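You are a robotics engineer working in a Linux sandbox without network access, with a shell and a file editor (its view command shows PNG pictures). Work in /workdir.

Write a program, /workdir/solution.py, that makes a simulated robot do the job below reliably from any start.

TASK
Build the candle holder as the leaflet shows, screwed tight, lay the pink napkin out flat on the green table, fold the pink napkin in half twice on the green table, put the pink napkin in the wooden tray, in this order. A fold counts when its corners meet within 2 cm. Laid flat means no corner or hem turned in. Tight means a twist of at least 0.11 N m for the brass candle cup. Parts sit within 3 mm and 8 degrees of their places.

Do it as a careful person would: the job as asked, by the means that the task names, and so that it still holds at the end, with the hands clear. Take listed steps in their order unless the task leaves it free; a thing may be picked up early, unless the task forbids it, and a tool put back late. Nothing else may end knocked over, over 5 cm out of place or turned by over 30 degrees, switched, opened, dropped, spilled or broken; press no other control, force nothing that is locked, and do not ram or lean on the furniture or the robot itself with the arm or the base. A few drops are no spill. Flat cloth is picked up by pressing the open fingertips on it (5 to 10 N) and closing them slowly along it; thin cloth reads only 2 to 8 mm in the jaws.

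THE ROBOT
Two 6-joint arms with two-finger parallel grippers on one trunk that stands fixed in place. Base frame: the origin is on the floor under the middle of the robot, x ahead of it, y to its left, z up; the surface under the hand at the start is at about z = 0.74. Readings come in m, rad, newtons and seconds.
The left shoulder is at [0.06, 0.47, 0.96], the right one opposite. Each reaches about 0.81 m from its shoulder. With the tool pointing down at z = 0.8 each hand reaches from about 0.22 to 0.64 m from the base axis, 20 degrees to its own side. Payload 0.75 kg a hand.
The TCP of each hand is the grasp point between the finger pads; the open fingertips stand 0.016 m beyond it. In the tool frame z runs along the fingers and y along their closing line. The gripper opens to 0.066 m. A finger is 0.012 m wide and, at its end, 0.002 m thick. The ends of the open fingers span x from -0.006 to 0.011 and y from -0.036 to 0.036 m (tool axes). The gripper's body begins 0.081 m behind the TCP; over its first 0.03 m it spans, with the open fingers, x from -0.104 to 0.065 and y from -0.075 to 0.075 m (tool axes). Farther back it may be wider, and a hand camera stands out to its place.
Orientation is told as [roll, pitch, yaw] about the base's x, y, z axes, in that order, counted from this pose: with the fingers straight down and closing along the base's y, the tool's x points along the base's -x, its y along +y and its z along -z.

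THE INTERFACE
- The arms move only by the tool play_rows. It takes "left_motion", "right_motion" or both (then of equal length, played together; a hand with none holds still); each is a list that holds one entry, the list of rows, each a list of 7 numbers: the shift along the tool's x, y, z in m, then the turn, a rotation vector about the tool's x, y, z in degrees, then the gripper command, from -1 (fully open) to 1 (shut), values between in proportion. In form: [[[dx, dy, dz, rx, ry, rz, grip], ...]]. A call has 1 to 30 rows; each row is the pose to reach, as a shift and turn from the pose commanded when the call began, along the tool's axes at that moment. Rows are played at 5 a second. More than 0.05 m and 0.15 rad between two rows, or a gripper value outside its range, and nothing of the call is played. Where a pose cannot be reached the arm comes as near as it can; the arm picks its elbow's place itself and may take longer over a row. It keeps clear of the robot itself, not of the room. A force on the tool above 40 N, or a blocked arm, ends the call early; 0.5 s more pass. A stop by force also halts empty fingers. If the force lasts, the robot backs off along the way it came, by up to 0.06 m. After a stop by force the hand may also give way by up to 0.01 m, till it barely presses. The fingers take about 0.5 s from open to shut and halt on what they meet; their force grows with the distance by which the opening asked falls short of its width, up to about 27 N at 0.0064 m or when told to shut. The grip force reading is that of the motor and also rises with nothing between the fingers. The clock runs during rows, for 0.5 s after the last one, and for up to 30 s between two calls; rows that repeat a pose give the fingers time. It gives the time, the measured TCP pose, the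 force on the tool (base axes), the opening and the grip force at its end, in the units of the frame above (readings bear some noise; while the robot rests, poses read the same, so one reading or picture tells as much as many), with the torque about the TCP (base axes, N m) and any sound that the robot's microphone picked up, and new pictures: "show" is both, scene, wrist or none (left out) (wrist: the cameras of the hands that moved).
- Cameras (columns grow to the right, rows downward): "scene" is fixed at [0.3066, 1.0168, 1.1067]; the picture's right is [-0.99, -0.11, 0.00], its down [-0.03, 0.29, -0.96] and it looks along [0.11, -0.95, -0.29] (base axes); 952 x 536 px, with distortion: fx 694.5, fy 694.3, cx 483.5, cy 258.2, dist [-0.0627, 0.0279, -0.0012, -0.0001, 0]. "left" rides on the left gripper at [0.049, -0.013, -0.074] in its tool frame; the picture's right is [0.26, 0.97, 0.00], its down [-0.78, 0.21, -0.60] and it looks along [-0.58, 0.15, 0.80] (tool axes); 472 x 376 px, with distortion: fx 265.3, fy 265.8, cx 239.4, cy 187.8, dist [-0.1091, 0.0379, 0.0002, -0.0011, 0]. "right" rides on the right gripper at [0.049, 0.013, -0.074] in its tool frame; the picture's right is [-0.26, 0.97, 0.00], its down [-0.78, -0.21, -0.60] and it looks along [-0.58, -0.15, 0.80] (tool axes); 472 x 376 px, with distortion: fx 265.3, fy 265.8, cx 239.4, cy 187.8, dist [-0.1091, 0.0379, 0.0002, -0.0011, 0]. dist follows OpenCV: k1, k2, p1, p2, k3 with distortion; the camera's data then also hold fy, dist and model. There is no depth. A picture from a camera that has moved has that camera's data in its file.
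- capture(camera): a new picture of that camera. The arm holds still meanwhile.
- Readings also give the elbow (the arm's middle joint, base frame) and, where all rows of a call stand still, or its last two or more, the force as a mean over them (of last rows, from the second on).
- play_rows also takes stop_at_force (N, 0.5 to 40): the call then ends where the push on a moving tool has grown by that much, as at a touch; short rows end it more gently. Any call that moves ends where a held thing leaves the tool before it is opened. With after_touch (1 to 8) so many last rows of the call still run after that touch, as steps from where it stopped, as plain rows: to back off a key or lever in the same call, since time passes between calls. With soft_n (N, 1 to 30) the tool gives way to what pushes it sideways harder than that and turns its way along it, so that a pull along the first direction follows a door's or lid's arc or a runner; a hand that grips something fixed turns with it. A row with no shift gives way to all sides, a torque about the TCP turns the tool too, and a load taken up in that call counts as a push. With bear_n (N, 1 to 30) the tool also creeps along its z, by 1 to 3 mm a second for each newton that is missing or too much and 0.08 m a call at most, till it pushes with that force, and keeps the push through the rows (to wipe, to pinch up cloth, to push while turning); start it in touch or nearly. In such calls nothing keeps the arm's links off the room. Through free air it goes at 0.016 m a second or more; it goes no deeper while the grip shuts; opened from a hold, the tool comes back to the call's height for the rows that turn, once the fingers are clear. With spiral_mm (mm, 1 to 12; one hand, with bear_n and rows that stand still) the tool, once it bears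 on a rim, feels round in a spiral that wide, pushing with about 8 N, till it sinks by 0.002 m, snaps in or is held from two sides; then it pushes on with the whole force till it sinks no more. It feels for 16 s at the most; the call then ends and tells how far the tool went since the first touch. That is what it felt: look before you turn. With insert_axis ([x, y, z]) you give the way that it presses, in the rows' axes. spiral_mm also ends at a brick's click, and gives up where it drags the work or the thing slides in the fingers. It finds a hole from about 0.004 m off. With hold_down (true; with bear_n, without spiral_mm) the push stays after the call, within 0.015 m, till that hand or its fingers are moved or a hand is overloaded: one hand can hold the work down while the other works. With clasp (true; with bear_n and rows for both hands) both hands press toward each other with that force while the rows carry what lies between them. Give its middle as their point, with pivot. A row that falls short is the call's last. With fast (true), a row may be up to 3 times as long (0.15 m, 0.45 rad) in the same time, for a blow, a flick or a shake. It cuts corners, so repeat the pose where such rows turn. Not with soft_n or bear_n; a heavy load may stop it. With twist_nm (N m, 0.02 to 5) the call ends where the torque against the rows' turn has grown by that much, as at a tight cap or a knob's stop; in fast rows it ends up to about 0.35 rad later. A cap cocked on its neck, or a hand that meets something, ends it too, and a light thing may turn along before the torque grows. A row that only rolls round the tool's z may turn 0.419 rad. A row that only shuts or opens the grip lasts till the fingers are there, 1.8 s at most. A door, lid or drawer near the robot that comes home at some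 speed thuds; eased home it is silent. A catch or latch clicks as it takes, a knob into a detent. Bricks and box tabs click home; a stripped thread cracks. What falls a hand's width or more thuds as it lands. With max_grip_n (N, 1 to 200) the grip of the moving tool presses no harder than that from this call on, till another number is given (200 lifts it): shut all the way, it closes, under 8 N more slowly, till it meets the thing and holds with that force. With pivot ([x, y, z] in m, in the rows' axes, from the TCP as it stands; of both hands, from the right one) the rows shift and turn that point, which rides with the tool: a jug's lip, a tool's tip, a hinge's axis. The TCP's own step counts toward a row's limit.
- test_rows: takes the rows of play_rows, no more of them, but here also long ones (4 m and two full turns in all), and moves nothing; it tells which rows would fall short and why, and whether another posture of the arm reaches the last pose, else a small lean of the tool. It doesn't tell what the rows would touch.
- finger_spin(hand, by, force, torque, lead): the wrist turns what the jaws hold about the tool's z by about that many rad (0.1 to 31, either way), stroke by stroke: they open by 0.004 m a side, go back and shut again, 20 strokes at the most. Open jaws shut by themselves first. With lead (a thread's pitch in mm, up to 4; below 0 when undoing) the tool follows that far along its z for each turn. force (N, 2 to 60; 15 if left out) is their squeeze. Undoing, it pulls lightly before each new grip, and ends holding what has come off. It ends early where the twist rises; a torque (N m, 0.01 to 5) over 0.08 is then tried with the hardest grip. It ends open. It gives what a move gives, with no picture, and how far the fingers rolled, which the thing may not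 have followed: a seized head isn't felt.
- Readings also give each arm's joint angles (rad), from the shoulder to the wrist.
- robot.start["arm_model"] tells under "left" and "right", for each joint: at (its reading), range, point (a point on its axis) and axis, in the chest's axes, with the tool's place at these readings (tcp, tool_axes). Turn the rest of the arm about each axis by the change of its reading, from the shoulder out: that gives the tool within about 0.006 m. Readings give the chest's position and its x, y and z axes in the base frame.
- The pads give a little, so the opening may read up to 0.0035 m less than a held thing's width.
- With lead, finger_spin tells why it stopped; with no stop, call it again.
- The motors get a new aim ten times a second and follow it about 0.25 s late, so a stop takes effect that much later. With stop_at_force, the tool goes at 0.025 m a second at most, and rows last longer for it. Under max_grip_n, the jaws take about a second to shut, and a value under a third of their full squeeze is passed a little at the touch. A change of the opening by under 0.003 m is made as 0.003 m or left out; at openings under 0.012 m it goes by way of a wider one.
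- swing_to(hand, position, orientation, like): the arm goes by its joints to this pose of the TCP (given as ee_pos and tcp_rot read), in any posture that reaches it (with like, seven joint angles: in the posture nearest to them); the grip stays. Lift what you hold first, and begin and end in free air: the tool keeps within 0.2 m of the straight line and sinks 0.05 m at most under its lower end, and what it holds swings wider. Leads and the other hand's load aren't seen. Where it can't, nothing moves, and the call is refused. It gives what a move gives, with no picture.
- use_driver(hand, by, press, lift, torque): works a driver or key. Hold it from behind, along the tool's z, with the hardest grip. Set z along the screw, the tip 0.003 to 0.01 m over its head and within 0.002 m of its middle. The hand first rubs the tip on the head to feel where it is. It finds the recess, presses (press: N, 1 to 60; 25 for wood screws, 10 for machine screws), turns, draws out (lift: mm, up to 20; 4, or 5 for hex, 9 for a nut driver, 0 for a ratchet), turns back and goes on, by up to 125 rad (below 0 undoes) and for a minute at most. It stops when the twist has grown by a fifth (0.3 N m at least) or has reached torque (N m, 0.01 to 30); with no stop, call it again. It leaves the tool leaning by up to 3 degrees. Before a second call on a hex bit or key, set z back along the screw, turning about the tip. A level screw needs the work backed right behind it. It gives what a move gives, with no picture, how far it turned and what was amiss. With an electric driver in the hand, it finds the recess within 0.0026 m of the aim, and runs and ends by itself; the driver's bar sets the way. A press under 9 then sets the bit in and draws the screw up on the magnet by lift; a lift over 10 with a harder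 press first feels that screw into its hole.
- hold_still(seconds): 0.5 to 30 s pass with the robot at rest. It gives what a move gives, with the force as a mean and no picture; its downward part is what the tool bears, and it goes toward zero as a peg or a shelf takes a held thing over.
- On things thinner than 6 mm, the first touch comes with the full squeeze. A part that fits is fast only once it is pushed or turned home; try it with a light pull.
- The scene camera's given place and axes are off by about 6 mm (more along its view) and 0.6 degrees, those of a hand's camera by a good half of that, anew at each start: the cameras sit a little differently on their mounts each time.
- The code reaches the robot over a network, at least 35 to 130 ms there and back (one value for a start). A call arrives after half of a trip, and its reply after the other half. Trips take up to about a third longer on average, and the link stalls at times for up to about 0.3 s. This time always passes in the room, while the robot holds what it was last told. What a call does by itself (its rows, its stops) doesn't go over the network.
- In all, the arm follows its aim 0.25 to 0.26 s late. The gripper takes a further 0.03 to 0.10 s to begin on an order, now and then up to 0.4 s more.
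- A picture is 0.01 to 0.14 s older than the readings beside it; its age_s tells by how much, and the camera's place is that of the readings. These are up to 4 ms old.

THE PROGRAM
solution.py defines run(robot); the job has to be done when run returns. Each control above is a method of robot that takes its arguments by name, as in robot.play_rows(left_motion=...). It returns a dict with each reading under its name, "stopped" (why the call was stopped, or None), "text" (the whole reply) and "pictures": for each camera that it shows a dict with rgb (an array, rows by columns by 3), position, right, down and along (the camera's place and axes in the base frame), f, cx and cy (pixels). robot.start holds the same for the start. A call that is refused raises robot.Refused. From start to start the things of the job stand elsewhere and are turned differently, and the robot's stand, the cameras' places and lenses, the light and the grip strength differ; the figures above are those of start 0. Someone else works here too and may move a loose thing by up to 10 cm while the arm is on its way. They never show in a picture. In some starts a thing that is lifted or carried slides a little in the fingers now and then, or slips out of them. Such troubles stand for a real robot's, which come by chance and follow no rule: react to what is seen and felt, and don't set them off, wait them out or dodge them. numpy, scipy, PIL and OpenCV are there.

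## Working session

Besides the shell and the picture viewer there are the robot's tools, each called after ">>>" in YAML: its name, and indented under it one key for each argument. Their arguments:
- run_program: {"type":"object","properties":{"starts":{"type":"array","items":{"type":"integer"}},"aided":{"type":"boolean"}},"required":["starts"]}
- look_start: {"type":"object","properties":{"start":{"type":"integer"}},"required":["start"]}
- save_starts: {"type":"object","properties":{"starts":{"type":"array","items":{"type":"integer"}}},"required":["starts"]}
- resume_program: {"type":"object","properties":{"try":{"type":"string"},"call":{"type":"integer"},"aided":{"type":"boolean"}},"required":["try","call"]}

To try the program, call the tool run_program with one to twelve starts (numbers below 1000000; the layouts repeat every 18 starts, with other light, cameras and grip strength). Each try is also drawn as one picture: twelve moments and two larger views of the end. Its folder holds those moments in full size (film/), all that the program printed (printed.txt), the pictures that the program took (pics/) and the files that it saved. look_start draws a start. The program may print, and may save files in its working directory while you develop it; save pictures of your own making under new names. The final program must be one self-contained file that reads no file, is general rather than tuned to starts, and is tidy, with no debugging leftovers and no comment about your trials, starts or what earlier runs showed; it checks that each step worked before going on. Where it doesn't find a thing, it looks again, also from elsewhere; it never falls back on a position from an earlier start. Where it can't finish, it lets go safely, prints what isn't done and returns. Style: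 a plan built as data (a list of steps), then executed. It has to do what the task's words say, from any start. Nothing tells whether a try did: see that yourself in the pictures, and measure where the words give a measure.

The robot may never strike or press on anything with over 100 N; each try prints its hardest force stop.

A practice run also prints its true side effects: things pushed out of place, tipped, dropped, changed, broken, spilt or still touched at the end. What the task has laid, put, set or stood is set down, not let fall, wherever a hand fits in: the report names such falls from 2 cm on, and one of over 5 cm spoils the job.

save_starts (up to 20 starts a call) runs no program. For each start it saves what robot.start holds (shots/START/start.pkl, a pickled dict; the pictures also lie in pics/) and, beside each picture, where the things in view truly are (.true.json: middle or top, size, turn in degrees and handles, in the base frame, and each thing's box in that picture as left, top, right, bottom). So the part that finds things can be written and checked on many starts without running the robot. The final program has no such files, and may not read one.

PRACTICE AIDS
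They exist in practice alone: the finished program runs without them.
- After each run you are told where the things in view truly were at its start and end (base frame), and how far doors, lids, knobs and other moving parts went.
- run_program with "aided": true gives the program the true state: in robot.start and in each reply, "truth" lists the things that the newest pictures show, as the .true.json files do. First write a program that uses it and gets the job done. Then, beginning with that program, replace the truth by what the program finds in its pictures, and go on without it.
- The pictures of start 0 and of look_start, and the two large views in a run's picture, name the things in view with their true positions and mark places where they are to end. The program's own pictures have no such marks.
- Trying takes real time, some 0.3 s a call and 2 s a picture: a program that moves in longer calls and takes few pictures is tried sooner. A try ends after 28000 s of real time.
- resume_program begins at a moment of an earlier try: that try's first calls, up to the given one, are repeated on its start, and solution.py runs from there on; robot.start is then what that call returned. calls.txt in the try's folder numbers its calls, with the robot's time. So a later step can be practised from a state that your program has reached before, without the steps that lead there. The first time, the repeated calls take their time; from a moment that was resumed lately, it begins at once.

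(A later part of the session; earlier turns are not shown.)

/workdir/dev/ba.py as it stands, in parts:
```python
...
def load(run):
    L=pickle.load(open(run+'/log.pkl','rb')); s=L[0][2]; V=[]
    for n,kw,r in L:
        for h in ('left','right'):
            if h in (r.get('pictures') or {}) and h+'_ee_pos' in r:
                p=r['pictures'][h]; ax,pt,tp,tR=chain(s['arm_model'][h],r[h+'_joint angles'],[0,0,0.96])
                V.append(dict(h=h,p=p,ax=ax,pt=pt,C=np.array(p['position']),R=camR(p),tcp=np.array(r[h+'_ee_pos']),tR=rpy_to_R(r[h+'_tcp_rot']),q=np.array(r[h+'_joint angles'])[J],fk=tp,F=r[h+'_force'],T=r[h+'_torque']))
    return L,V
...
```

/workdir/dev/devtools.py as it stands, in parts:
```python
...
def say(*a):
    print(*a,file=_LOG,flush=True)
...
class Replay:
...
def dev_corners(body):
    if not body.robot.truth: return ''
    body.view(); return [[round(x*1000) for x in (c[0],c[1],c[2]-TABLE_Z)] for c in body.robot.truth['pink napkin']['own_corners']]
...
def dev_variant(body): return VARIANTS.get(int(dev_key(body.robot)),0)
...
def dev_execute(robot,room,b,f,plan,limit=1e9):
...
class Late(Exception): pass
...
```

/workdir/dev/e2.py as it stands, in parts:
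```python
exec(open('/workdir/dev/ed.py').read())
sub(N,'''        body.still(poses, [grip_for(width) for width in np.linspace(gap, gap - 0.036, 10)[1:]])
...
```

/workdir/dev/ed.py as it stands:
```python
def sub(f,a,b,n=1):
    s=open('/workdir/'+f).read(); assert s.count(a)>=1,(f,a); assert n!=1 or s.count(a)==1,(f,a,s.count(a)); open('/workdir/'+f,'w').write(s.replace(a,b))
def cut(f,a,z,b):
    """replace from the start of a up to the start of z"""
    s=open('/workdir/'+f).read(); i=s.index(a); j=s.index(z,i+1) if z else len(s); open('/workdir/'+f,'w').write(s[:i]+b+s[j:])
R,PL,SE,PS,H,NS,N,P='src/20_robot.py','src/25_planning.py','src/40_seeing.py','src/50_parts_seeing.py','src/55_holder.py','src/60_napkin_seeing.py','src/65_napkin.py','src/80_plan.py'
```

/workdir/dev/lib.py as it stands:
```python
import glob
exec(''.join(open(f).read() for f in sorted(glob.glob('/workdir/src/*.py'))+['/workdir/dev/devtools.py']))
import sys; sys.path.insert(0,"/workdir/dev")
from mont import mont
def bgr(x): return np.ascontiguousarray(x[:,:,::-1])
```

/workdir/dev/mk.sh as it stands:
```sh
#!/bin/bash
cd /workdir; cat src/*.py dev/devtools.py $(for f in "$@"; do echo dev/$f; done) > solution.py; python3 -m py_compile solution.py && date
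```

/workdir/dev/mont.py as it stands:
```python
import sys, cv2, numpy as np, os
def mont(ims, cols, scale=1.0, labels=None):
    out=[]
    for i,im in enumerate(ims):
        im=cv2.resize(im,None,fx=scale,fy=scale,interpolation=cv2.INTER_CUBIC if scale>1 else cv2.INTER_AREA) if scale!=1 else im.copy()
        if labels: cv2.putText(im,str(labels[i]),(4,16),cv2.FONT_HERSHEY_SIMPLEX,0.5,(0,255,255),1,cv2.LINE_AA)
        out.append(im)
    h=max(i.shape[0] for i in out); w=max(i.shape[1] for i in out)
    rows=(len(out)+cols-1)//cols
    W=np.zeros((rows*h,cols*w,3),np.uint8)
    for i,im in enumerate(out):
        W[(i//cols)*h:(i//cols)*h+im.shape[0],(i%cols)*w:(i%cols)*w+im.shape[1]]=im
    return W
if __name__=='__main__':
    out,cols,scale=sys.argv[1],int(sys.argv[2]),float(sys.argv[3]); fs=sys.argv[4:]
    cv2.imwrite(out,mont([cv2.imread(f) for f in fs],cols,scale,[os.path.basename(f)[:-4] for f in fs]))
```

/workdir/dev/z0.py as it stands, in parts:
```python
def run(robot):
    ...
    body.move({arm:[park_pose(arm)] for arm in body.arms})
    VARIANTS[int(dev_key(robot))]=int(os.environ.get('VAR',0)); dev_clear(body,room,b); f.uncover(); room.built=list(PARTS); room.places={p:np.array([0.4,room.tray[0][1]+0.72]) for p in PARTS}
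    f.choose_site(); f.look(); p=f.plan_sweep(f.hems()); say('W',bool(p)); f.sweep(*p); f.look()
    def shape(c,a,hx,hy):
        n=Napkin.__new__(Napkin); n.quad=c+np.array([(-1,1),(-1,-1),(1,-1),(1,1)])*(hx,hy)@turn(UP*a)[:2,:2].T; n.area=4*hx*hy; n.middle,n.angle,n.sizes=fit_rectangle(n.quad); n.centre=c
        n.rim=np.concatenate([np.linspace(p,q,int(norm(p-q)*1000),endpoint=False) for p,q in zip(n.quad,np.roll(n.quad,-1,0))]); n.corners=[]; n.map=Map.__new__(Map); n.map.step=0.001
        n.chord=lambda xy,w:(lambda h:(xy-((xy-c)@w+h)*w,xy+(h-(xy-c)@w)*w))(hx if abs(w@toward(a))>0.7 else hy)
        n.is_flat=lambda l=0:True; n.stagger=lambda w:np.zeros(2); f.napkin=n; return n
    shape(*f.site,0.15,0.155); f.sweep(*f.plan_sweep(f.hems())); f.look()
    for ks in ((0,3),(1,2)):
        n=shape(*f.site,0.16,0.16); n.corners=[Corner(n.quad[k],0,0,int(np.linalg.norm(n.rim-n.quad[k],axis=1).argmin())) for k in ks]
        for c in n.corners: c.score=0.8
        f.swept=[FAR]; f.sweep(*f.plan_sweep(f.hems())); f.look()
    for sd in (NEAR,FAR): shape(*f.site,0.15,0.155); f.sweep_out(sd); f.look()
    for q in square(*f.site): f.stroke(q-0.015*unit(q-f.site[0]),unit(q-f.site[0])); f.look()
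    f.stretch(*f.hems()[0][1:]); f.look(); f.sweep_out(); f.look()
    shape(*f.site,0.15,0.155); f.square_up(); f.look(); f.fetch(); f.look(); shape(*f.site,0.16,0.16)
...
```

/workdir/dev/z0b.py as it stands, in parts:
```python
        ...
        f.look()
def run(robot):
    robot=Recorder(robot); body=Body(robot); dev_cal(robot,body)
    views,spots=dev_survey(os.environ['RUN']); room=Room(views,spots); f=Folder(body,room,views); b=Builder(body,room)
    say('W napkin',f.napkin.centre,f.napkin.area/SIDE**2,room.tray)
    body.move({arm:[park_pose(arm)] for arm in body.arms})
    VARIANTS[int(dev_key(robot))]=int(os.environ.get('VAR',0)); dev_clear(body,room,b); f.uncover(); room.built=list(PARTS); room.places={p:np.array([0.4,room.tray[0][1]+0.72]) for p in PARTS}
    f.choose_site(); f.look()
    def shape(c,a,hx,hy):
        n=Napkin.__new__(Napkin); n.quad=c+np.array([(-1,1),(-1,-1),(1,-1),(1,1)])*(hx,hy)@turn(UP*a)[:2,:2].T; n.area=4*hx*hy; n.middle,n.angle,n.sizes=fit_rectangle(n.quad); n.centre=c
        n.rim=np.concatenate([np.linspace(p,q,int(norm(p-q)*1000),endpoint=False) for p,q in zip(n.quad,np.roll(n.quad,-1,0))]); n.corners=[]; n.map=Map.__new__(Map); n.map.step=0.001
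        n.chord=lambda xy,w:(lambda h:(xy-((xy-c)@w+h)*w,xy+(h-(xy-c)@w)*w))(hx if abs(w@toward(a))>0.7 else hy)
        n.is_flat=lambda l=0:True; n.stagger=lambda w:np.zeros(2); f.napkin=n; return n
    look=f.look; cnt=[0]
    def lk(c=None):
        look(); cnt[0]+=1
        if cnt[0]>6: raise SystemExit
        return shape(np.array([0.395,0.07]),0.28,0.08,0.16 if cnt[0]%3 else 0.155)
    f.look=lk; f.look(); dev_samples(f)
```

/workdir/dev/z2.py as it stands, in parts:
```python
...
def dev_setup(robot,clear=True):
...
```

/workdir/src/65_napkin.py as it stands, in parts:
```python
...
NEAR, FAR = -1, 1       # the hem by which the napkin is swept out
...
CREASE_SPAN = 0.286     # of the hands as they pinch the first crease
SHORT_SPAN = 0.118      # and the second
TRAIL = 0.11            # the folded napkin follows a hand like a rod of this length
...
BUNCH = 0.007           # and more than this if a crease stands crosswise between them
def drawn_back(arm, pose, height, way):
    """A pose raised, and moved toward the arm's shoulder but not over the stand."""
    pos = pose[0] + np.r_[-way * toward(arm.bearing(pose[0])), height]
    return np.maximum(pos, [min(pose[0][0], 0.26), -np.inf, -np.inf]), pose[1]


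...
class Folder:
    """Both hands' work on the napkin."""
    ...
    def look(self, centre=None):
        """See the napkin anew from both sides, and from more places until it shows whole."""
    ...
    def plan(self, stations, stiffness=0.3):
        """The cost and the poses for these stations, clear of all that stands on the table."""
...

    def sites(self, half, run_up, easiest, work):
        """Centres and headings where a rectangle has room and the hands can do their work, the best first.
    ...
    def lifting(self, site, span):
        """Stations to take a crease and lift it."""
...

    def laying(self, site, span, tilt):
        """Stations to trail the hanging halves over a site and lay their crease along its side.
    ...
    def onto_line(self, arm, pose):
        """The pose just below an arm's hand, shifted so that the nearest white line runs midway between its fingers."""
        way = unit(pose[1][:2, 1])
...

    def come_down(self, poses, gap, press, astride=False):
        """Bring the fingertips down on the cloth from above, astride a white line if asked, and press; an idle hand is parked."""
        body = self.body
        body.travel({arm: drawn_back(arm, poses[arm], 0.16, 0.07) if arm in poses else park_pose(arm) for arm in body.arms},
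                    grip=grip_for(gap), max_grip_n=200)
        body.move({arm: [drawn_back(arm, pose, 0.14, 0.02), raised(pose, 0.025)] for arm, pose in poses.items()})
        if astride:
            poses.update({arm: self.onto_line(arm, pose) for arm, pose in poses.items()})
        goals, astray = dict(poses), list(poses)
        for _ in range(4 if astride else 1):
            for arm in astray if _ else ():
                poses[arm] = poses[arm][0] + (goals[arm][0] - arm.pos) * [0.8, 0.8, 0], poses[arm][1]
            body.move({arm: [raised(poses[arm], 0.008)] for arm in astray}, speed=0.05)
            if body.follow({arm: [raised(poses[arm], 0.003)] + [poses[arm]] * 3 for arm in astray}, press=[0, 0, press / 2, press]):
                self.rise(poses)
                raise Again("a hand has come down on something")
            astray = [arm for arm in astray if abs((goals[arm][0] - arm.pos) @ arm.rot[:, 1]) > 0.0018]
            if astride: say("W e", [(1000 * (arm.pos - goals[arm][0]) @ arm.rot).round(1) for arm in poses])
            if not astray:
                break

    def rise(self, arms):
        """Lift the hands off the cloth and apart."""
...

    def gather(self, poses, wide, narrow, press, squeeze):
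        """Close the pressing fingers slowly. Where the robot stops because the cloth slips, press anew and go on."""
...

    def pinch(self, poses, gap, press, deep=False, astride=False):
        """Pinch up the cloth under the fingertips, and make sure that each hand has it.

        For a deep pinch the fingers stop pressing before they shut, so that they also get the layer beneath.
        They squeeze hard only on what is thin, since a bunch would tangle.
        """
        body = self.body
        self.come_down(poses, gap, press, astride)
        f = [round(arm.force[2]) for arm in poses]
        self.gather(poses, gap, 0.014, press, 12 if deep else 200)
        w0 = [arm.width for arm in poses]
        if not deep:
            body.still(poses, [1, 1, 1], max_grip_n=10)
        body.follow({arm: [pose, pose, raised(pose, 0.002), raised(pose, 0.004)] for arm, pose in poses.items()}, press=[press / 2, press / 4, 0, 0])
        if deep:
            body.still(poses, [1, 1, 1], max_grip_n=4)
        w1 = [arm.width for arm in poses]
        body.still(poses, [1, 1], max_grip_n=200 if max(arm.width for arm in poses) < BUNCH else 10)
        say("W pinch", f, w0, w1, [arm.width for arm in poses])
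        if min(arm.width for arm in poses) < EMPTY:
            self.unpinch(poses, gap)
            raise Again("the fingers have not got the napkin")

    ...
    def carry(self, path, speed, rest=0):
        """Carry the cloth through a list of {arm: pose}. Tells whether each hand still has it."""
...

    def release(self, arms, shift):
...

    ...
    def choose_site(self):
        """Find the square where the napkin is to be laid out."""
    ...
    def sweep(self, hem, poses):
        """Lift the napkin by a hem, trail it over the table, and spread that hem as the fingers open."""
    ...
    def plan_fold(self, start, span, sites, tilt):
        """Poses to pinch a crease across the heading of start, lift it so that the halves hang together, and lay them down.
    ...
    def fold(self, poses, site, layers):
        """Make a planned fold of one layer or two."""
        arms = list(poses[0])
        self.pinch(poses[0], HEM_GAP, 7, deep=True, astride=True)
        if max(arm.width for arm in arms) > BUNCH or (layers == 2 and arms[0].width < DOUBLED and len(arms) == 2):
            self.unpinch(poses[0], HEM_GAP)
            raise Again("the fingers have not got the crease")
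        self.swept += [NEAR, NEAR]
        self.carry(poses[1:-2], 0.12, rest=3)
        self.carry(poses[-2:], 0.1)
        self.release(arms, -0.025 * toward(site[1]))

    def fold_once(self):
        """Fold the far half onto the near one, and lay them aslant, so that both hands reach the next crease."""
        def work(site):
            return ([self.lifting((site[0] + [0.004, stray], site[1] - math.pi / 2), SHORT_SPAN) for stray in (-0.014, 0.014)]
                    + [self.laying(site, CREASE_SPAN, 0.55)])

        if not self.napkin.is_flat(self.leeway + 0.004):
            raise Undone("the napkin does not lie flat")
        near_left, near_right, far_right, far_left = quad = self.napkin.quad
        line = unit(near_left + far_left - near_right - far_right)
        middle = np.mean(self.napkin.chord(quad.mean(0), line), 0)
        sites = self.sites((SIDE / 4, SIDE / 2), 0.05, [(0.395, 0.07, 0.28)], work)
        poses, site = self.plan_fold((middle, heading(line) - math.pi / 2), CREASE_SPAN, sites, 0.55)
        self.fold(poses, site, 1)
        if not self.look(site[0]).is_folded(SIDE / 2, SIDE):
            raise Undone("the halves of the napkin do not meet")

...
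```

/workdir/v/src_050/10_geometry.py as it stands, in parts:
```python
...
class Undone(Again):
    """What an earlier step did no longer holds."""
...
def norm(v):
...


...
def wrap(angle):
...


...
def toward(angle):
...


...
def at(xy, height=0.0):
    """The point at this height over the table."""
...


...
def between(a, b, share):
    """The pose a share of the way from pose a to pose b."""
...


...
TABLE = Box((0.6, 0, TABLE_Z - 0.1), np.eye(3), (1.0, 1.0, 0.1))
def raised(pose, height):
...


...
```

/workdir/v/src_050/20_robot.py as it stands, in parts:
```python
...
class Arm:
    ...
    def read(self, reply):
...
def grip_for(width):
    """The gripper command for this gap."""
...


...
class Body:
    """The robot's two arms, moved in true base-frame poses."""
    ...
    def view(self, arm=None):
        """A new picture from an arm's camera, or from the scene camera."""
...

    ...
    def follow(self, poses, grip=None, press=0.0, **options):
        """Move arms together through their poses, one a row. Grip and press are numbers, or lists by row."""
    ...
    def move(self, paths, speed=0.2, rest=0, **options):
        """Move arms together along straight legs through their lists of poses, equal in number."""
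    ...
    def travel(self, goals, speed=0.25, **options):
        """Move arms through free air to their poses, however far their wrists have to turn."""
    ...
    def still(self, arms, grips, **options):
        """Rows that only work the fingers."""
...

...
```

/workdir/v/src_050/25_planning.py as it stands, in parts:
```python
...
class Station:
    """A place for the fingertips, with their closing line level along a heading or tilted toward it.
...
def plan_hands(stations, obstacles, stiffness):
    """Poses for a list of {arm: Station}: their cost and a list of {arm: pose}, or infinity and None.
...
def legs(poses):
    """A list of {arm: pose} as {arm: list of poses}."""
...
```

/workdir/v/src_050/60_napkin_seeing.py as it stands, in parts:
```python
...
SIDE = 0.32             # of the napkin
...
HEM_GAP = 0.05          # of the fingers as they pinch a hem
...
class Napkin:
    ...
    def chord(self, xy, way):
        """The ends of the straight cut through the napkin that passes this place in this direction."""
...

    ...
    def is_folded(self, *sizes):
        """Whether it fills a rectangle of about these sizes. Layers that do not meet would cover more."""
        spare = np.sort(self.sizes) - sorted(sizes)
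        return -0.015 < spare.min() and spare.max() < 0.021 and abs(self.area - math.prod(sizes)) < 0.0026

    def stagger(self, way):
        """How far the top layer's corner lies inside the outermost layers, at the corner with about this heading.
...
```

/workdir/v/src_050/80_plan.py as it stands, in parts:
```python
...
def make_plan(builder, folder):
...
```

```bash
cd /workdir; cat > dev/z10.py <<'E'
KEYS=[4,22,40,58,76,94,112,130,11,29,47,1]
#        gap, outside, lift, both
KINDS=[(0.052,0.007,0.04,0),(0.06,0.009,0.04,0),(0.036,0.008,0.035,0),(0.051,0.007,0.04,1),(0.052,0.007,0.055,0),(0.051,0.007,0.05,1)]
VARIANTS=dict(zip(KEYS,[0,3,1,2,4,5,0,3,1,2,5,4]))
def dev_scoop(self,start,end,gap,press=6):
    body=self.body; wide=gap
    for _ in range(5):
        widths=np.linspace(wide,0.012,math.ceil((wide-0.012)/0.0041)+1)[1:]
        stopped=body.follow({a:[between(start[a],end[a],(gap-w)/(gap-0.004)) for w in widths] for a in start},grip=[grip_for(w) for w in widths],press=press,max_grip_n=200)
        wide=max(a.width for a in start)
        if not stopped or wide<0.016: break
        say('W regather',wide)
    w0=[a.width for a in start]
    body.follow({a:[end[a]]*4 for a in start},grip=1,press=[press,press,press/2,press/4],max_grip_n=10)
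    body.follow({a:[end[a],raised(end[a],0.002),raised(end[a],0.004)] for a in start},grip=1,press=[1,0,0])
    w1=[a.width for a in start]
    body.still(start,[1,1],max_grip_n=200 if max(w1)<BUNCH else 10)
    say('W scoop',w0,w1,[a.width for a in start])
def fold_again(self):
    body=self.body; L,R=body.arms
    self.count=getattr(self,'count',-1)+1
    gap,outside,lift,both=KINDS[(dev_variant(body)+self.count)%len(KINDS)]; tilt=0.85
    napkin=self.napkin
    if not napkin.is_folded(SIDE/2,SIDE) or napkin.sizes[0]>napkin.sizes[1]: raise Undone("the napkin does not lie folded in half")
    v=toward(napkin.angle); back,hem=napkin.chord(napkin.centre,v); ua=napkin.angle-math.pi/2
    near,far=back+0.011*v,hem-0.02*v; span=norm(far-near); middle=(near+far)/2
    def work(site):
        lead=site[1]-0.75*math.pi
        return [[{R:Station(at(site[0]+0.085*toward(lead)+0.008,0.001),lead+math.pi/2)}],self.laying(site,span,tilt)]
    poses,site=self.plan_fold((middle,ua),span,self.sites((SIDE/4,SIDE/4),0.05,[(0.45,0.02,-0.8)],work),tilt)
    a,b=hem+(outside-gap/2)*v,hem+(outside-gap+0.002)*v
    S=None
    if both:
        plans=[]
        for sgn in (1,-1):
            c=ua+sgn*math.pi/2; Rs=lambda h:Station(at(near,h),ua)
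            st=[{L:Station(at(a,0.001),c),R:Rs(0.001)},{L:Station(at(b,0.001),c),R:Rs(0.001)},{L:Station(at(b,lift),c),R:Rs(lift-0.024)},
                {L:Station(at(hem+0.01*v,lift+0.005),c,0,0.3),R:Rs(lift-0.024)},{L:Station(at(hem+0.02*v,lift+0.02),(c+ua)/2,0,0.3),R:Rs(lift-0.024)},
                {L:Station(at(far,lift+0.015),ua),R:Rs(lift-0.024)},{L:Station(at(far,lift-0.028),ua),R:Rs(lift-0.024)}]
            midway=(middle+site[0]+0.13*toward(site[1]))/2,ua+wrap(site[1]-ua)/2
            plans.append(self.plan(st+self.lifting((middle,ua),span)[1:]+self.lifting(midway,span)[1:]+self.laying(site,span,tilt),20))
        S=min(plans,key=lambda p:p[0])[1]
        if S: say('W leans',[[round(float(p[arm][1][:2,2]@v),1) for p in S] for arm in (L,R)])
    say('W kind',gap,outside,lift,both,bool(S))
    if S:
        start=dict(S[0]); self.come_down(start,gap,7,[R]); shift=start[R][0]-S[0][R][0]
        for p in S[1:7]: p[R]=p[R][0]+shift,p[R][1]
        dev_scoop(self,start,S[1],gap)
        body.move(legs([S[2]]),speed=0.05); say('W lifted',[x.width for x in body.arms],dev_corners(body))
        body.still([L],[grip_for(0.015),grip_for(0.03)],max_grip_n=200)
        body.move({L:[p[L] for p in S[3:6]]},speed=0.1,grip=grip_for(0.045)); body.view(L); say('W let',dev_corners(body))
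        body.move({L:[S[6][L]]},speed=0.06)
        body.still([L],[grip_for(w) for w in (0.035,0.025,0.015)]+[1,1],max_grip_n=6); w1=L.width
        body.still([L],[1,1],max_grip_n=200 if w1<BUNCH else 10)
        poses=S[6:]
    else:
        P=self.plan([{L:Station(at(xy,h),napkin.angle,0,sl)} for xy,h,sl in ((a,0.001,0),(b,0.001,0),(b,lift,0),(hem+0.01*v,lift+0.005,0.3))],20)[1]
        if not P: raise Undone('no scoop')
        start=dict(P[0]); self.come_down(start,gap,7); dev_scoop(self,start,P[1],gap)
        body.move(legs([P[2]]),speed=0.05); say('W lifted',[L.width],dev_corners(body))
        body.still([L],[grip_for(0.015),grip_for(0.03)],max_grip_n=200)
        body.move(legs([P[3]]),speed=0.1,grip=grip_for(0.045)); self.rise([L]); say('W let',dev_corners(body))
        first=poses[0]
        body.travel({arm:drawn_back(arm,first[arm],0.16,0.07) for arm in body.arms},grip=grip_for(HEM_GAP),max_grip_n=200)
        body.move({arm:[drawn_back(arm,p,0.14,0.02),raised(p,0.05 if arm is L else 0.025)] for arm,p in first.items()}); body.view(L)
        own={R:self.onto_line(R,first[R])}
        body.move({R:[raised(own[R],0.008)],L:[raised(first[L],0.009)]},speed=0.05)
        body.follow({R:[raised(own[R],0.003)]+[own[R]]*3},press=[0,0,3.5,7])
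        self.gather(own,HEM_GAP,0.014,7,12)
        body.follow({R:[own[R],own[R],raised(own[R],0.002),raised(own[R],0.004)]},press=[3.5,2,0,0])
        body.follow({R:[raised(own[R],0.004)]*3},grip=1,max_grip_n=4)
        body.still([L],[grip_for(w) for w in (0.04,0.03,0.02,0.012)]+[1,1],max_grip_n=6); w1=L.width
        body.still(body.arms,[1,1],max_grip_n=200 if max(w1,R.width)<BUNCH else 10)
    say('W pinch',[0,0],[w1],[w1,R.width],[L.width,R.width]); body.view(L); body.view()
    self.swept+=[NEAR,NEAR]
    self.carry(poses[1:-2],0.12,rest=3); self.carry(poses[-2:],0.1); self.release(body.arms,-0.025*toward(site[1]))
    self.closed=site[1]-0.75*math.pi
    napkin=self.look(site[0]); say("W stagger",(1000*napkin.stagger(self.closed+math.pi)).round())
    if time.time()-body.robot.t0>body.robot.limit-420: raise Late()
    raise Undone('more samples')
Folder.fold_again=fold_again
def run(robot):
    robot,body,room,b,f=dev_setup(robot)
    f.swept=[FAR,FAR]
    dev_execute(robot,room,b,f,make_plan(b,f)[9:13],850)
E
python3 - <<'E'
exec(open('/workdir/dev/ed.py').read())
sub(N,'''    def come_down(self, poses, gap, press, astride=False):
        """Bring the fingertips down on the cloth from above, astride a white line if asked, and press; an idle hand is parked."""''','''    def come_down(self, poses, gap, press, astride=()):
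        """Bring the fingertips down on the cloth from above, and press. The hands named go astride a white line."""''')
sub(N,'''        if astride:
            poses.update({arm: self.onto_line(arm, pose) for arm, pose in poses.items()})
''','''        poses.update({arm: self.onto_line(arm, poses[arm]) for arm in astride})
''')
sub(N,'deep=False, astride=False):','deep=False, astride=()):')
sub(N,'deep=True, astride=True)','deep=True, astride=arms)')
sub(N,'abs(self.area - math.prod(sizes)) < 0.0026','abs(self.area - math.prod(sizes)) < 0.0026') if False else None
sub(NS,'abs(self.area - math.prod(sizes)) < 0.0026','abs(self.area - math.prod(sizes)) < 0.0036')
s=open('/workdir/dev/z0.py').read()
a=s.index("    f.choose_site()"); b=s.index("    def shape"); c=s.index("    shape(*f.site,0.15,0.155); f.sweep(")
z=open('/workdir/dev/z10.py').read(); z=z[:z.index('def run(robot)')]
open('/workdir/dev/z0b.py','w').write(z+s[:a]+"    f.choose_site(); f.look(); robot.limit=1e9\n"+s[b:c]+"""    look=f.look
    f.look=lambda c=None:(look(),shape(np.array([0.4,0.066]),0.2,0.082,0.163))[1]
    f.look()
    for k in range(6):
        try: f.fold_again()
        except Again as e: say('W',e)
""")
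E
dev/mk.sh z2.py z0b.py; RUN=038_start11 VAR=0 python3 dev/fake.py 038_start11 2,3,5,6,8,9,17,19,21,22 2>&1 | grep -E '!!!|Error|^W (kind|lean|fold|no|SH)|File' | cut -c1-200 | uniq | head -40
```

```text
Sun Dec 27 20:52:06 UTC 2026
W fold (array([0.3956, 0.0651]), -1.370796291170822) (array([0.45 , 0.004]), -0.8) 0.133 [[0.2, 0.2, 0.2, 0.2, 0.2, 0.2, 0.2], [-0.4, -0.4, -0.4, -0.4, -0.4, -0.4, -0.4]] [0.7, 0.55]
W kind 0.052 0.007 0.04 0 False
W fold (array([0.3956, 0.0651]), -1.370796291170822) (array([0.45 , 0.004]), -0.8) 0.133 [[0.2, 0.2, 0.2, 0.2, 0.2, 0.2, 0.2], [-0.4, -0.4, -0.4, -0.4, -0.4, -0.4, -0.4]] [0.7, 0.55]
W kind 0.06 0.009 0.04 0 False
W fold (array([0.3956, 0.0651]), -1.370796291170822) (array([0.45 , 0.004]), -0.8) 0.133 [[0.2, 0.2, 0.2, 0.2, 0.2, 0.2, 0.2], [-0.4, -0.4, -0.4, -0.4, -0.4, -0.4, -0.4]] [0.7, 0.55]
W kind 0.036 0.008 0.035 0 False
W fold (array([0.3956, 0.0651]), -1.370796291170822) (array([0.45 , 0.004]), -0.8) 0.133 [[0.2, 0.2, 0.2, 0.2, 0.2, 0.2, 0.2], [-0.4, -0.4, -0.4, -0.4, -0.4, -0.4, -0.4]] [0.7, 0.55]
W kind 0.051 0.007 0.04 1 False
W fold (array([0.3956, 0.0651]), -1.370796291170822) (array([0.45 , 0.004]), -0.8) 0.133 [[0.2, 0.2, 0.2, 0.2, 0.2, 0.2, 0.2], [-0.4, -0.4, -0.4, -0.4, -0.4, -0.4, -0.4]] [0.7, 0.55]
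W kind 0.052 0.007 0.055 0 False
W fold (array([0.3956, 0.0651]), -1.370796291170822) (array([0.45 , 0.004]), -0.8) 0.133 [[0.2, 0.2, 0.2, 0.2, 0.2, 0.2, 0.2], [-0.4, -0.4, -0.4, -0.4, -0.4, -0.4, -0.4]] [0.7, 0.55]
W kind 0.051 0.007 0.05 1 False
```

```bash
cd /workdir; cat dev/f8.py | head -30; cat > /tmp/t.py <<'E'
exec(open('/workdir/dev/lib.py').read())
L0=pickle.load(open('/workdir/runs/051_start4/log.pkl','rb')); body=Body(Replay(L0[2])); L,R=body.arms
def feas(c,ang,gap=0.051,outside=0.007,lift=0.04,show=False):
    v=toward(ang); back,hem=c-0.082*v,c+0.082*v; ua=ang-math.pi/2; near,far=back+0.011*v,hem-0.02*v
    a,b=hem+(outside-gap/2)*v,hem+(outside-gap+0.002)*v; best=0
    for sgn in (1,-1):
        c=ua+sgn*math.pi/2; Rs=lambda h:Station(at(near,h),ua)
        st=[{L:Station(at(a,0.001),c),R:Rs(0.001)},{L:Station(at(b,0.001),c),R:Rs(0.001)},{L:Station(at(b,lift),c),R:Rs(lift-0.024)},
                {L:Station(at(hem+0.01*v,lift+0.005),c,0,0.3),R:Rs(lift-0.024)},{L:Station(at(hem+0.02*v,lift+0.02),(c+ua)/2,0,0.3),R:Rs(lift-0.024)},
                {L:Station(at(far,lift+0.015),ua),R:Rs(lift-0.024)},{L:Station(at(far,lift-0.028),ua),R:Rs(lift-0.024)}]
        if show: print([int(bool(plan_hands([s],[TABLE],1)[1])) for s in st])
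        if plan_hands(st,[TABLE],20)[1]: best=1
    return best
feas(np.array([0.4,0.066]),0.2,show=True)
for ang in (0,0.2,0.4,0.6,0.8,1.0):
    print(ang); 
    for x in (0.38,0.40,0.42,0.44,0.46,0.48): print('  ',x,[feas(np.array([x,y]),ang) for y in (-0.04,-0.02,0,0.02,0.04,0.06,0.08,0.1)])
E
python3 /tmp/t.py
```

```text
exec(open('/workdir/dev/lib.py').read())
d='runs/048_start4'
with open(f'{d}/log.pkl','rb') as fh: st=pickle.load(fh)[2]
body=Body(Replay(st)); load_cal(body,'4'); room,b,f=dev_restore(body,sorted(glob.glob(d+'/state*.pkl'))[-1][5:])
plan=lambda S,k=0.3:plan_hands(S,[TABLE],k)
XY=[(x,y) for x in (0.4,0.45,0.5) for y in (-0.1,-0.05,0,0.05,0.1)]
print('fold 1 laying'); print(XY)
for tilt in (0.55,0.25):
  for ang in (0.3,0.5,0.7,0.9,1.1,1.3,1.57):
    out=[]
    for x,y in XY:
        site=(np.array([x,y]),ang); cost,p=plan(f.lifting((np.array([0.43,0]),0),CREASE_SPAN)+f.laying(site,CREASE_SPAN,tilt),60); out.append(f'{cost:5.2f}' if p else '  -  ')
    print(tilt,ang,*out)
print('fold over')
for ang in (0,-0.3,-0.5,-0.7,-0.9,-1.1):
    out=[]
    for x,y in XY:
        site=(np.array([x,y]),ang)
        S=f.crease_stations(site,0.12,[(0.14,0.001,0,0),(0.1,0.08,0,0.6),(0,0.14,0.2,0.6),(-0.09,0.08,0.6,0.45),(-0.125,0.025,0.6,0.3)])
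        cost,p=plan(S,10); out.append(f'{cost:5.2f}' if p else '  -  ')
    print(ang,*out)
[0, 0, 0, 1, 1, 1, 1]
[0, 0, 0, 1, 1, 1, 1]
0
   0.38 [0, 0, 0, 0, 0, 0, 0, 0]
   0.4 [0, 0, 0, 0, 0, 0, 0, 0]
   0.42 [0, 0, 0, 0, 0, 0, 0, 0]
   0.44 [0, 0, 0, 0, 1, 1, 1, 0]
   0.46 [0, 0, 0, 0, 1, 1, 0, 0]
   0.48 [0, 0, 0, 0, 1, 1, 0, 0]
0.2
   0.38 [0, 0, 0, 0, 0, 0, 0, 0]
   0.4 [0, 0, 0, 0, 0, 0, 0, 0]
   0.42 [0, 0, 0, 0, 0, 0, 0, 0]
   0.44 [0, 0, 0, 0, 1, 1, 1, 1]
   0.46 [0, 0, 0, 0, 1, 1, 1, 1]
   0.48 [0, 0, 0, 0, 0, 1, 1, 1]
0.4
   0.38 [0, 0, 0, 0, 0, 0, 0, 0]
   0.4 [0, 0, 0, 0, 0, 0, 0, 0]
   0.42 [0, 0, 0, 0, 0, 0, 0, 0]
   0.44 [0, 0, 0, 0, 1, 1, 1, 1]
   0.46 [0, 0, 0, 0, 1, 1, 1, 1]
   0.48 [0, 0, 0, 0, 0, 1, 1, 1]
0.6
   0.38 [0, 0, 0, 0, 0, 0, 0, 0]
   0.4 [0, 0, 0, 0, 0, 0, 0, 0]
   0.42 [0, 0, 0, 0, 0, 0, 0, 0]
   0.44 [0, 0, 0, 0, 1, 1, 1, 1]
   0.46 [0, 0, 0, 0, 1, 1, 1, 1]
   0.48 [0, 0, 0, 0, 0, 1, 1, 1]
0.8
   0.38 [0, 0, 0, 0, 0, 0, 0, 0]
   0.4 [0, 0, 0, 0, 0, 0, 0, 0]
   0.42 [0, 0, 0, 0, 0, 1, 1, 1]
   0.44 [0, 0, 0, 0, 1, 1, 1, 1]
   0.46 [0, 0, 0, 0, 0, 1, 1, 1]
   0.48 [0, 0, 0, 0, 0, 0, 1, 1]
1.0
   0.38 [0, 0, 0, 0, 0, 0, 0, 0]
   0.4 [0, 0, 0, 0, 0, 0, 0, 0]
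   0.42 [0, 0, 0, 0, 0, 0, 0, 0]
   0.44 [0, 0, 0, 0, 0, 0, 0, 0]
   0.46 [0, 0, 0, 1, 1, 0, 0, 0]
   0.48 [0, 0, 0, 0, 1, 1, 0, 0]
```

```bash
cd /workdir; python3 - <<'E'
exec(open('/workdir/dev/ed.py').read())
sub(N,'[(0.395, 0.07, 0.28)]','[(0.455, 0.075, 0.28)]')
sub(N,'SHORT_SPAN = 0.118 ','SHORT_SPAN = 0.132 ')
s=open('/workdir/dev/z0.py').read()
a=s.index("    f.choose_site()"); b=s.index("    def shape"); c=s.index("    shape(*f.site,0.15,0.155); f.sweep(")
z=open('/workdir/dev/z10.py').read(); z=z[:z.index('def run(robot)')]
open('/workdir/dev/z0b.py','w').write(z+s[:a]+"    f.choose_site(); f.look(); robot.limit=1e9\n"+s[b:c]+"""    look=f.look; shape(*f.site,0.16,0.16); S=[]; pf=f.fold
    f.fold=lambda p,s,l:(S.append(s),pf(p,s,l))
    f.look=lambda c=None:(look(),shape(S[0][0]+[0.004,-0.004],S[0][1]-0.06,0.082,0.163))[1]
    f.fold_once()
    for k in range(6):
        try: f.fold_again()
        except Again as e: say('W',e)
""")
E
dev/mk.sh z2.py z0b.py; RUN=038_start11 VAR=0 python3 dev/fake.py 038_start11 2,3,5,6,8,9,17,19,21,22 2>&1 | grep -E '!!!|Error|^W (kind|lean|fold|no|SH|the)|File' | cut -c1-200 | uniq | head -40; cat dev/f6.py | head -20
```

```text
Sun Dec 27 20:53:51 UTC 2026
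W fold (array([0.412, 0.   ]), 0.0) (array([0.4425, 0.075 ]), 0.18000000000000002) 0.286 [[-0.0, -0.0, -0.0, -0.0, -0.0, -0.0, -0.0], [-0.1, -0.1, -0.1, -0.1, -0.1, -0.1, -0.1]] [0.55, 0.55]
W fold (array([0.442 , 0.0705]), -1.4507963020915005) (array([0.45 , 0.036]), -0.9) 0.133 [[-0.1, -0.1, -0.1, -0.0, -0.0, 0.1, 0.2], [0.3, 0.3, 0.3, 0.3, 0.3, 0.3, 0.3]] [0.7, 0.25]
W kind 0.052 0.007 0.04 0 False
W fold (array([0.442 , 0.0705]), -1.4507963020915005) (array([0.45 , 0.036]), -0.9) 0.133 [[-0.1, -0.1, -0.1, -0.0, -0.0, 0.1, 0.2], [0.3, 0.3, 0.3, 0.3, 0.3, 0.3, 0.3]] [0.7, 0.25]
W kind 0.06 0.009 0.04 0 False
W fold (array([0.442 , 0.0705]), -1.4507963020915005) (array([0.45 , 0.036]), -0.9) 0.133 [[-0.1, -0.1, -0.1, -0.0, -0.0, 0.1, 0.2], [0.3, 0.3, 0.3, 0.3, 0.3, 0.3, 0.3]] [0.7, 0.25]
W kind 0.036 0.008 0.035 0 False
W fold (array([0.442 , 0.0705]), -1.4507963020915005) (array([0.45 , 0.036]), -0.9) 0.133 [[-0.1, -0.1, -0.1, -0.0, -0.0, 0.1, 0.2], [0.3, 0.3, 0.3, 0.3, 0.3, 0.3, 0.3]] [0.7, 0.25]
W leans [[-0.0, -0.0, -0.0, 0.1, 0.1, 0.1, 0.1, 0.1, 0.2, 0.4, 0.3, 0.3, 0.2], [0.5, 0.5, 0.5, 0.4, 0.3, 0.3, 0.3, 0.3, 0.3, 0.4, 0.4, 0.6, 0.4]]
W kind 0.051 0.007 0.04 1 True
W fold (array([0.442 , 0.0705]), -1.4507963020915005) (array([0.45 , 0.036]), -0.9) 0.133 [[-0.1, -0.1, -0.1, -0.0, -0.0, 0.1, 0.2], [0.3, 0.3, 0.3, 0.3, 0.3, 0.3, 0.3]] [0.7, 0.25]
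W kind 0.052 0.007 0.055 0 False
W fold (array([0.442 , 0.0705]), -1.4507963020915005) (array([0.45 , 0.036]), -0.9) 0.133 [[-0.1, -0.1, -0.1, -0.0, -0.0, 0.1, 0.2], [0.3, 0.3, 0.3, 0.3, 0.3, 0.3, 0.3]] [0.7, 0.25]
W leans [[-0.0, -0.0, -0.0, 0.1, 0.1, 0.1, 0.1, 0.1, 0.2, 0.4, 0.3, 0.3, 0.2], [0.5, 0.5, 0.5, 0.4, 0.3, 0.3, 0.3, 0.3, 0.3, 0.4, 0.4, 0.6, 0.4]]
W kind 0.051 0.007 0.05 1 True
exec(open('/workdir/dev/lib.py').read())
for d in sorted(glob.glob('runs/038_start*')):
    key=d.split('start')[1]
    with open(f'{d}/log.pkl','rb') as fh: st=pickle.load(fh)[2]
    try:
        body=Body(Replay(st)); load_cal(body,key); room,b,f=dev_restore(body,sorted(glob.glob(d+'/state*.pkl'))[-1][5:])
    except Exception as e: print(d,e); continue
    t=time.time()
    try: f.choose_site()
    except Failed as e: print(e)
    print(d,len(room.built),room.places[FOOT].round(2),round(time.time()-t,1))
```

```bash
cd /workdir && cat dev/z10.py && dev/mk.sh z2.py z10.py && wc -l solution.py src/*.py
```

```text
KEYS=[4,22,40,58,76,94,112,130,11,29,47,1]
#        gap, outside, lift, both
KINDS=[(0.052,0.007,0.04,0),(0.06,0.009,0.04,0),(0.036,0.008,0.035,0),(0.051,0.007,0.04,1),(0.052,0.007,0.055,0),(0.051,0.007,0.05,1)]
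VARIANTS=dict(zip(KEYS,[0,3,1,2,4,5,0,3,1,2,5,4]))
def dev_scoop(self,start,end,gap,press=6):
    body=self.body; wide=gap
    for _ in range(5):
        widths=np.linspace(wide,0.012,math.ceil((wide-0.012)/0.0041)+1)[1:]
        stopped=body.follow({a:[between(start[a],end[a],(gap-w)/(gap-0.004)) for w in widths] for a in start},grip=[grip_for(w) for w in widths],press=press,max_grip_n=200)
        wide=max(a.width for a in start)
        if not stopped or wide<0.016: break
        say('W regather',wide)
    w0=[a.width for a in start]
    body.follow({a:[end[a]]*4 for a in start},grip=1,press=[press,press,press/2,press/4],max_grip_n=10)
    body.follow({a:[end[a],raised(end[a],0.002),raised(end[a],0.004)] for a in start},grip=1,press=[1,0,0])
    w1=[a.width for a in start]
    body.still(start,[1,1],max_grip_n=200 if max(w1)<BUNCH else 10)
    say('W scoop',w0,w1,[a.width for a in start])
def fold_again(self):
    body=self.body; L,R=body.arms
    self.count=getattr(self,'count',-1)+1
    gap,outside,lift,both=KINDS[(dev_variant(body)+self.count)%len(KINDS)]; tilt=0.85
    napkin=self.napkin
    if not napkin.is_folded(SIDE/2,SIDE) or napkin.sizes[0]>napkin.sizes[1]: raise Undone("the napkin does not lie folded in half")
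    v=toward(napkin.angle); back,hem=napkin.chord(napkin.centre,v); ua=napkin.angle-math.pi/2
    near,far=back+0.011*v,hem-0.02*v; span=norm(far-near); middle=(near+far)/2
    def work(site):
        lead=site[1]-0.75*math.pi
        return [[{R:Station(at(site[0]+0.085*toward(lead)+0.008,0.001),lead+math.pi/2)}],self.laying(site,span,tilt)]
    poses,site=self.plan_fold((middle,ua),span,self.sites((SIDE/4,SIDE/4),0.05,[(0.45,0.02,-0.8)],work),tilt)
    a,b=hem+(outside-gap/2)*v,hem+(outside-gap+0.002)*v
    S=None
    if both:
        plans=[]
        for sgn in (1,-1):
            c=ua+sgn*math.pi/2; Rs=lambda h:Station(at(near,h),ua)
            st=[{L:Station(at(a,0.001),c),R:Rs(0.001)},{L:Station(at(b,0.001),c),R:Rs(0.001)},{L:Station(at(b,lift),c),R:Rs(lift-0.024)},
                {L:Station(at(hem+0.01*v,lift+0.005),c,0,0.3),R:Rs(lift-0.024)},{L:Station(at(hem+0.02*v,lift+0.02),(c+ua)/2,0,0.3),R:Rs(lift-0.024)},
                {L:Station(at(far,lift+0.015),ua),R:Rs(lift-0.024)},{L:Station(at(far,lift-0.028),ua),R:Rs(lift-0.024)}]
            midway=(middle+site[0]+0.13*toward(site[1]))/2,ua+wrap(site[1]-ua)/2
            plans.append(self.plan(st+self.lifting((middle,ua),span)[1:]+self.lifting(midway,span)[1:]+self.laying(site,span,tilt),20))
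        S=min(plans,key=lambda p:p[0])[1]
        if S: say('W leans',[[round(float(p[arm][1][:2,2]@v),1) for p in S] for arm in (L,R)])
    say('W kind',gap,outside,lift,both,bool(S))
    if S:
        start=dict(S[0]); self.come_down(start,gap,7,[R]); shift=start[R][0]-S[0][R][0]
        for p in S[1:7]: p[R]=p[R][0]+shift,p[R][1]
        dev_scoop(self,start,S[1],gap)
        body.move(legs([S[2]]),speed=0.05); say('W lifted',[x.width for x in body.arms],dev_corners(body))
        body.still([L],[grip_for(0.015),grip_for(0.03)],max_grip_n=200)
        body.move({L:[p[L] for p in S[3:6]]},speed=0.1,grip=grip_for(0.045)); body.view(L); say('W let',dev_corners(body))
        body.move({L:[S[6][L]]},speed=0.06)
        body.still([L],[grip_for(w) for w in (0.035,0.025,0.015)]+[1,1],max_grip_n=6); w1=L.width
        body.still([L],[1,1],max_grip_n=200 if w1<BUNCH else 10)
        poses=S[6:]
    else:
        P=self.plan([{L:Station(at(xy,h),napkin.angle,0,sl)} for xy,h,sl in ((a,0.001,0),(b,0.001,0),(b,lift,0),(hem+0.01*v,lift+0.005,0.3))],20)[1]
        if not P: raise Undone('no scoop')
        start=dict(P[0]); self.come_down(start,gap,7); dev_scoop(self,start,P[1],gap)
        body.move(legs([P[2]]),speed=0.05); say('W lifted',[L.width],dev_corners(body))
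        body.still([L],[grip_for(0.015),grip_for(0.03)],max_grip_n=200)
        body.move(legs([P[3]]),speed=0.1,grip=grip_for(0.045)); self.rise([L]); say('W let',dev_corners(body))
        first=poses[0]
        body.travel({arm:drawn_back(arm,first[arm],0.16,0.07) for arm in body.arms},grip=grip_for(HEM_GAP),max_grip_n=200)
        body.move({arm:[drawn_back(arm,p,0.14,0.02),raised(p,0.05 if arm is L else 0.025)] for arm,p in first.items()}); body.view(L)
        own={R:self.onto_line(R,first[R])}
        body.move({R:[raised(own[R],0.008)],L:[raised(first[L],0.009)]},speed=0.05)
        body.follow({R:[raised(own[R],0.003)]+[own[R]]*3},press=[0,0,3.5,7])
        self.gather(own,HEM_GAP,0.014,7,12)
        body.follow({R:[own[R],own[R],raised(own[R],0.002),raised(own[R],0.004)]},press=[3.5,2,0,0])
        body.follow({R:[raised(own[R],0.004)]*3},grip=1,max_grip_n=4)
        body.still([L],[grip_for(w) for w in (0.04,0.03,0.02,0.012)]+[1,1],max_grip_n=6); w1=L.width
        body.still(body.arms,[1,1],max_grip_n=200 if max(w1,R.width)<BUNCH else 10)
    say('W pinch',[0,0],[w1],[w1,R.width],[L.width,R.width]); body.view(L); body.view()
    self.swept+=[NEAR,NEAR]
    self.carry(poses[1:-2],0.12,rest=3); self.carry(poses[-2:],0.1); self.release(body.arms,-0.025*toward(site[1]))
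    self.closed=site[1]-0.75*math.pi
    napkin=self.look(site[0]); say("W stagger",(1000*napkin.stagger(self.closed+math.pi)).round())
    if time.time()-body.robot.t0>body.robot.limit-420: raise Late()
    raise Undone('more samples')
Folder.fold_again=fold_again
def run(robot):
    robot,body,room,b,f=dev_setup(robot)
    f.swept=[FAR,FAR]
    dev_execute(robot,room,b,f,make_plan(b,f)[9:13],850)
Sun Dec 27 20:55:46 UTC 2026
  2728 solution.py
   149 src/10_geometry.py
   396 src/20_robot.py
    80 src/25_planning.py
   240 src/30_calibration.py
    91 src/40_seeing.py
   255 src/50_parts_seeing.py
   455 src/55_holder.py
   207 src/60_napkin_seeing.py
   549 src/65_napkin.py
    58 src/80_plan.py
  5208 total
```

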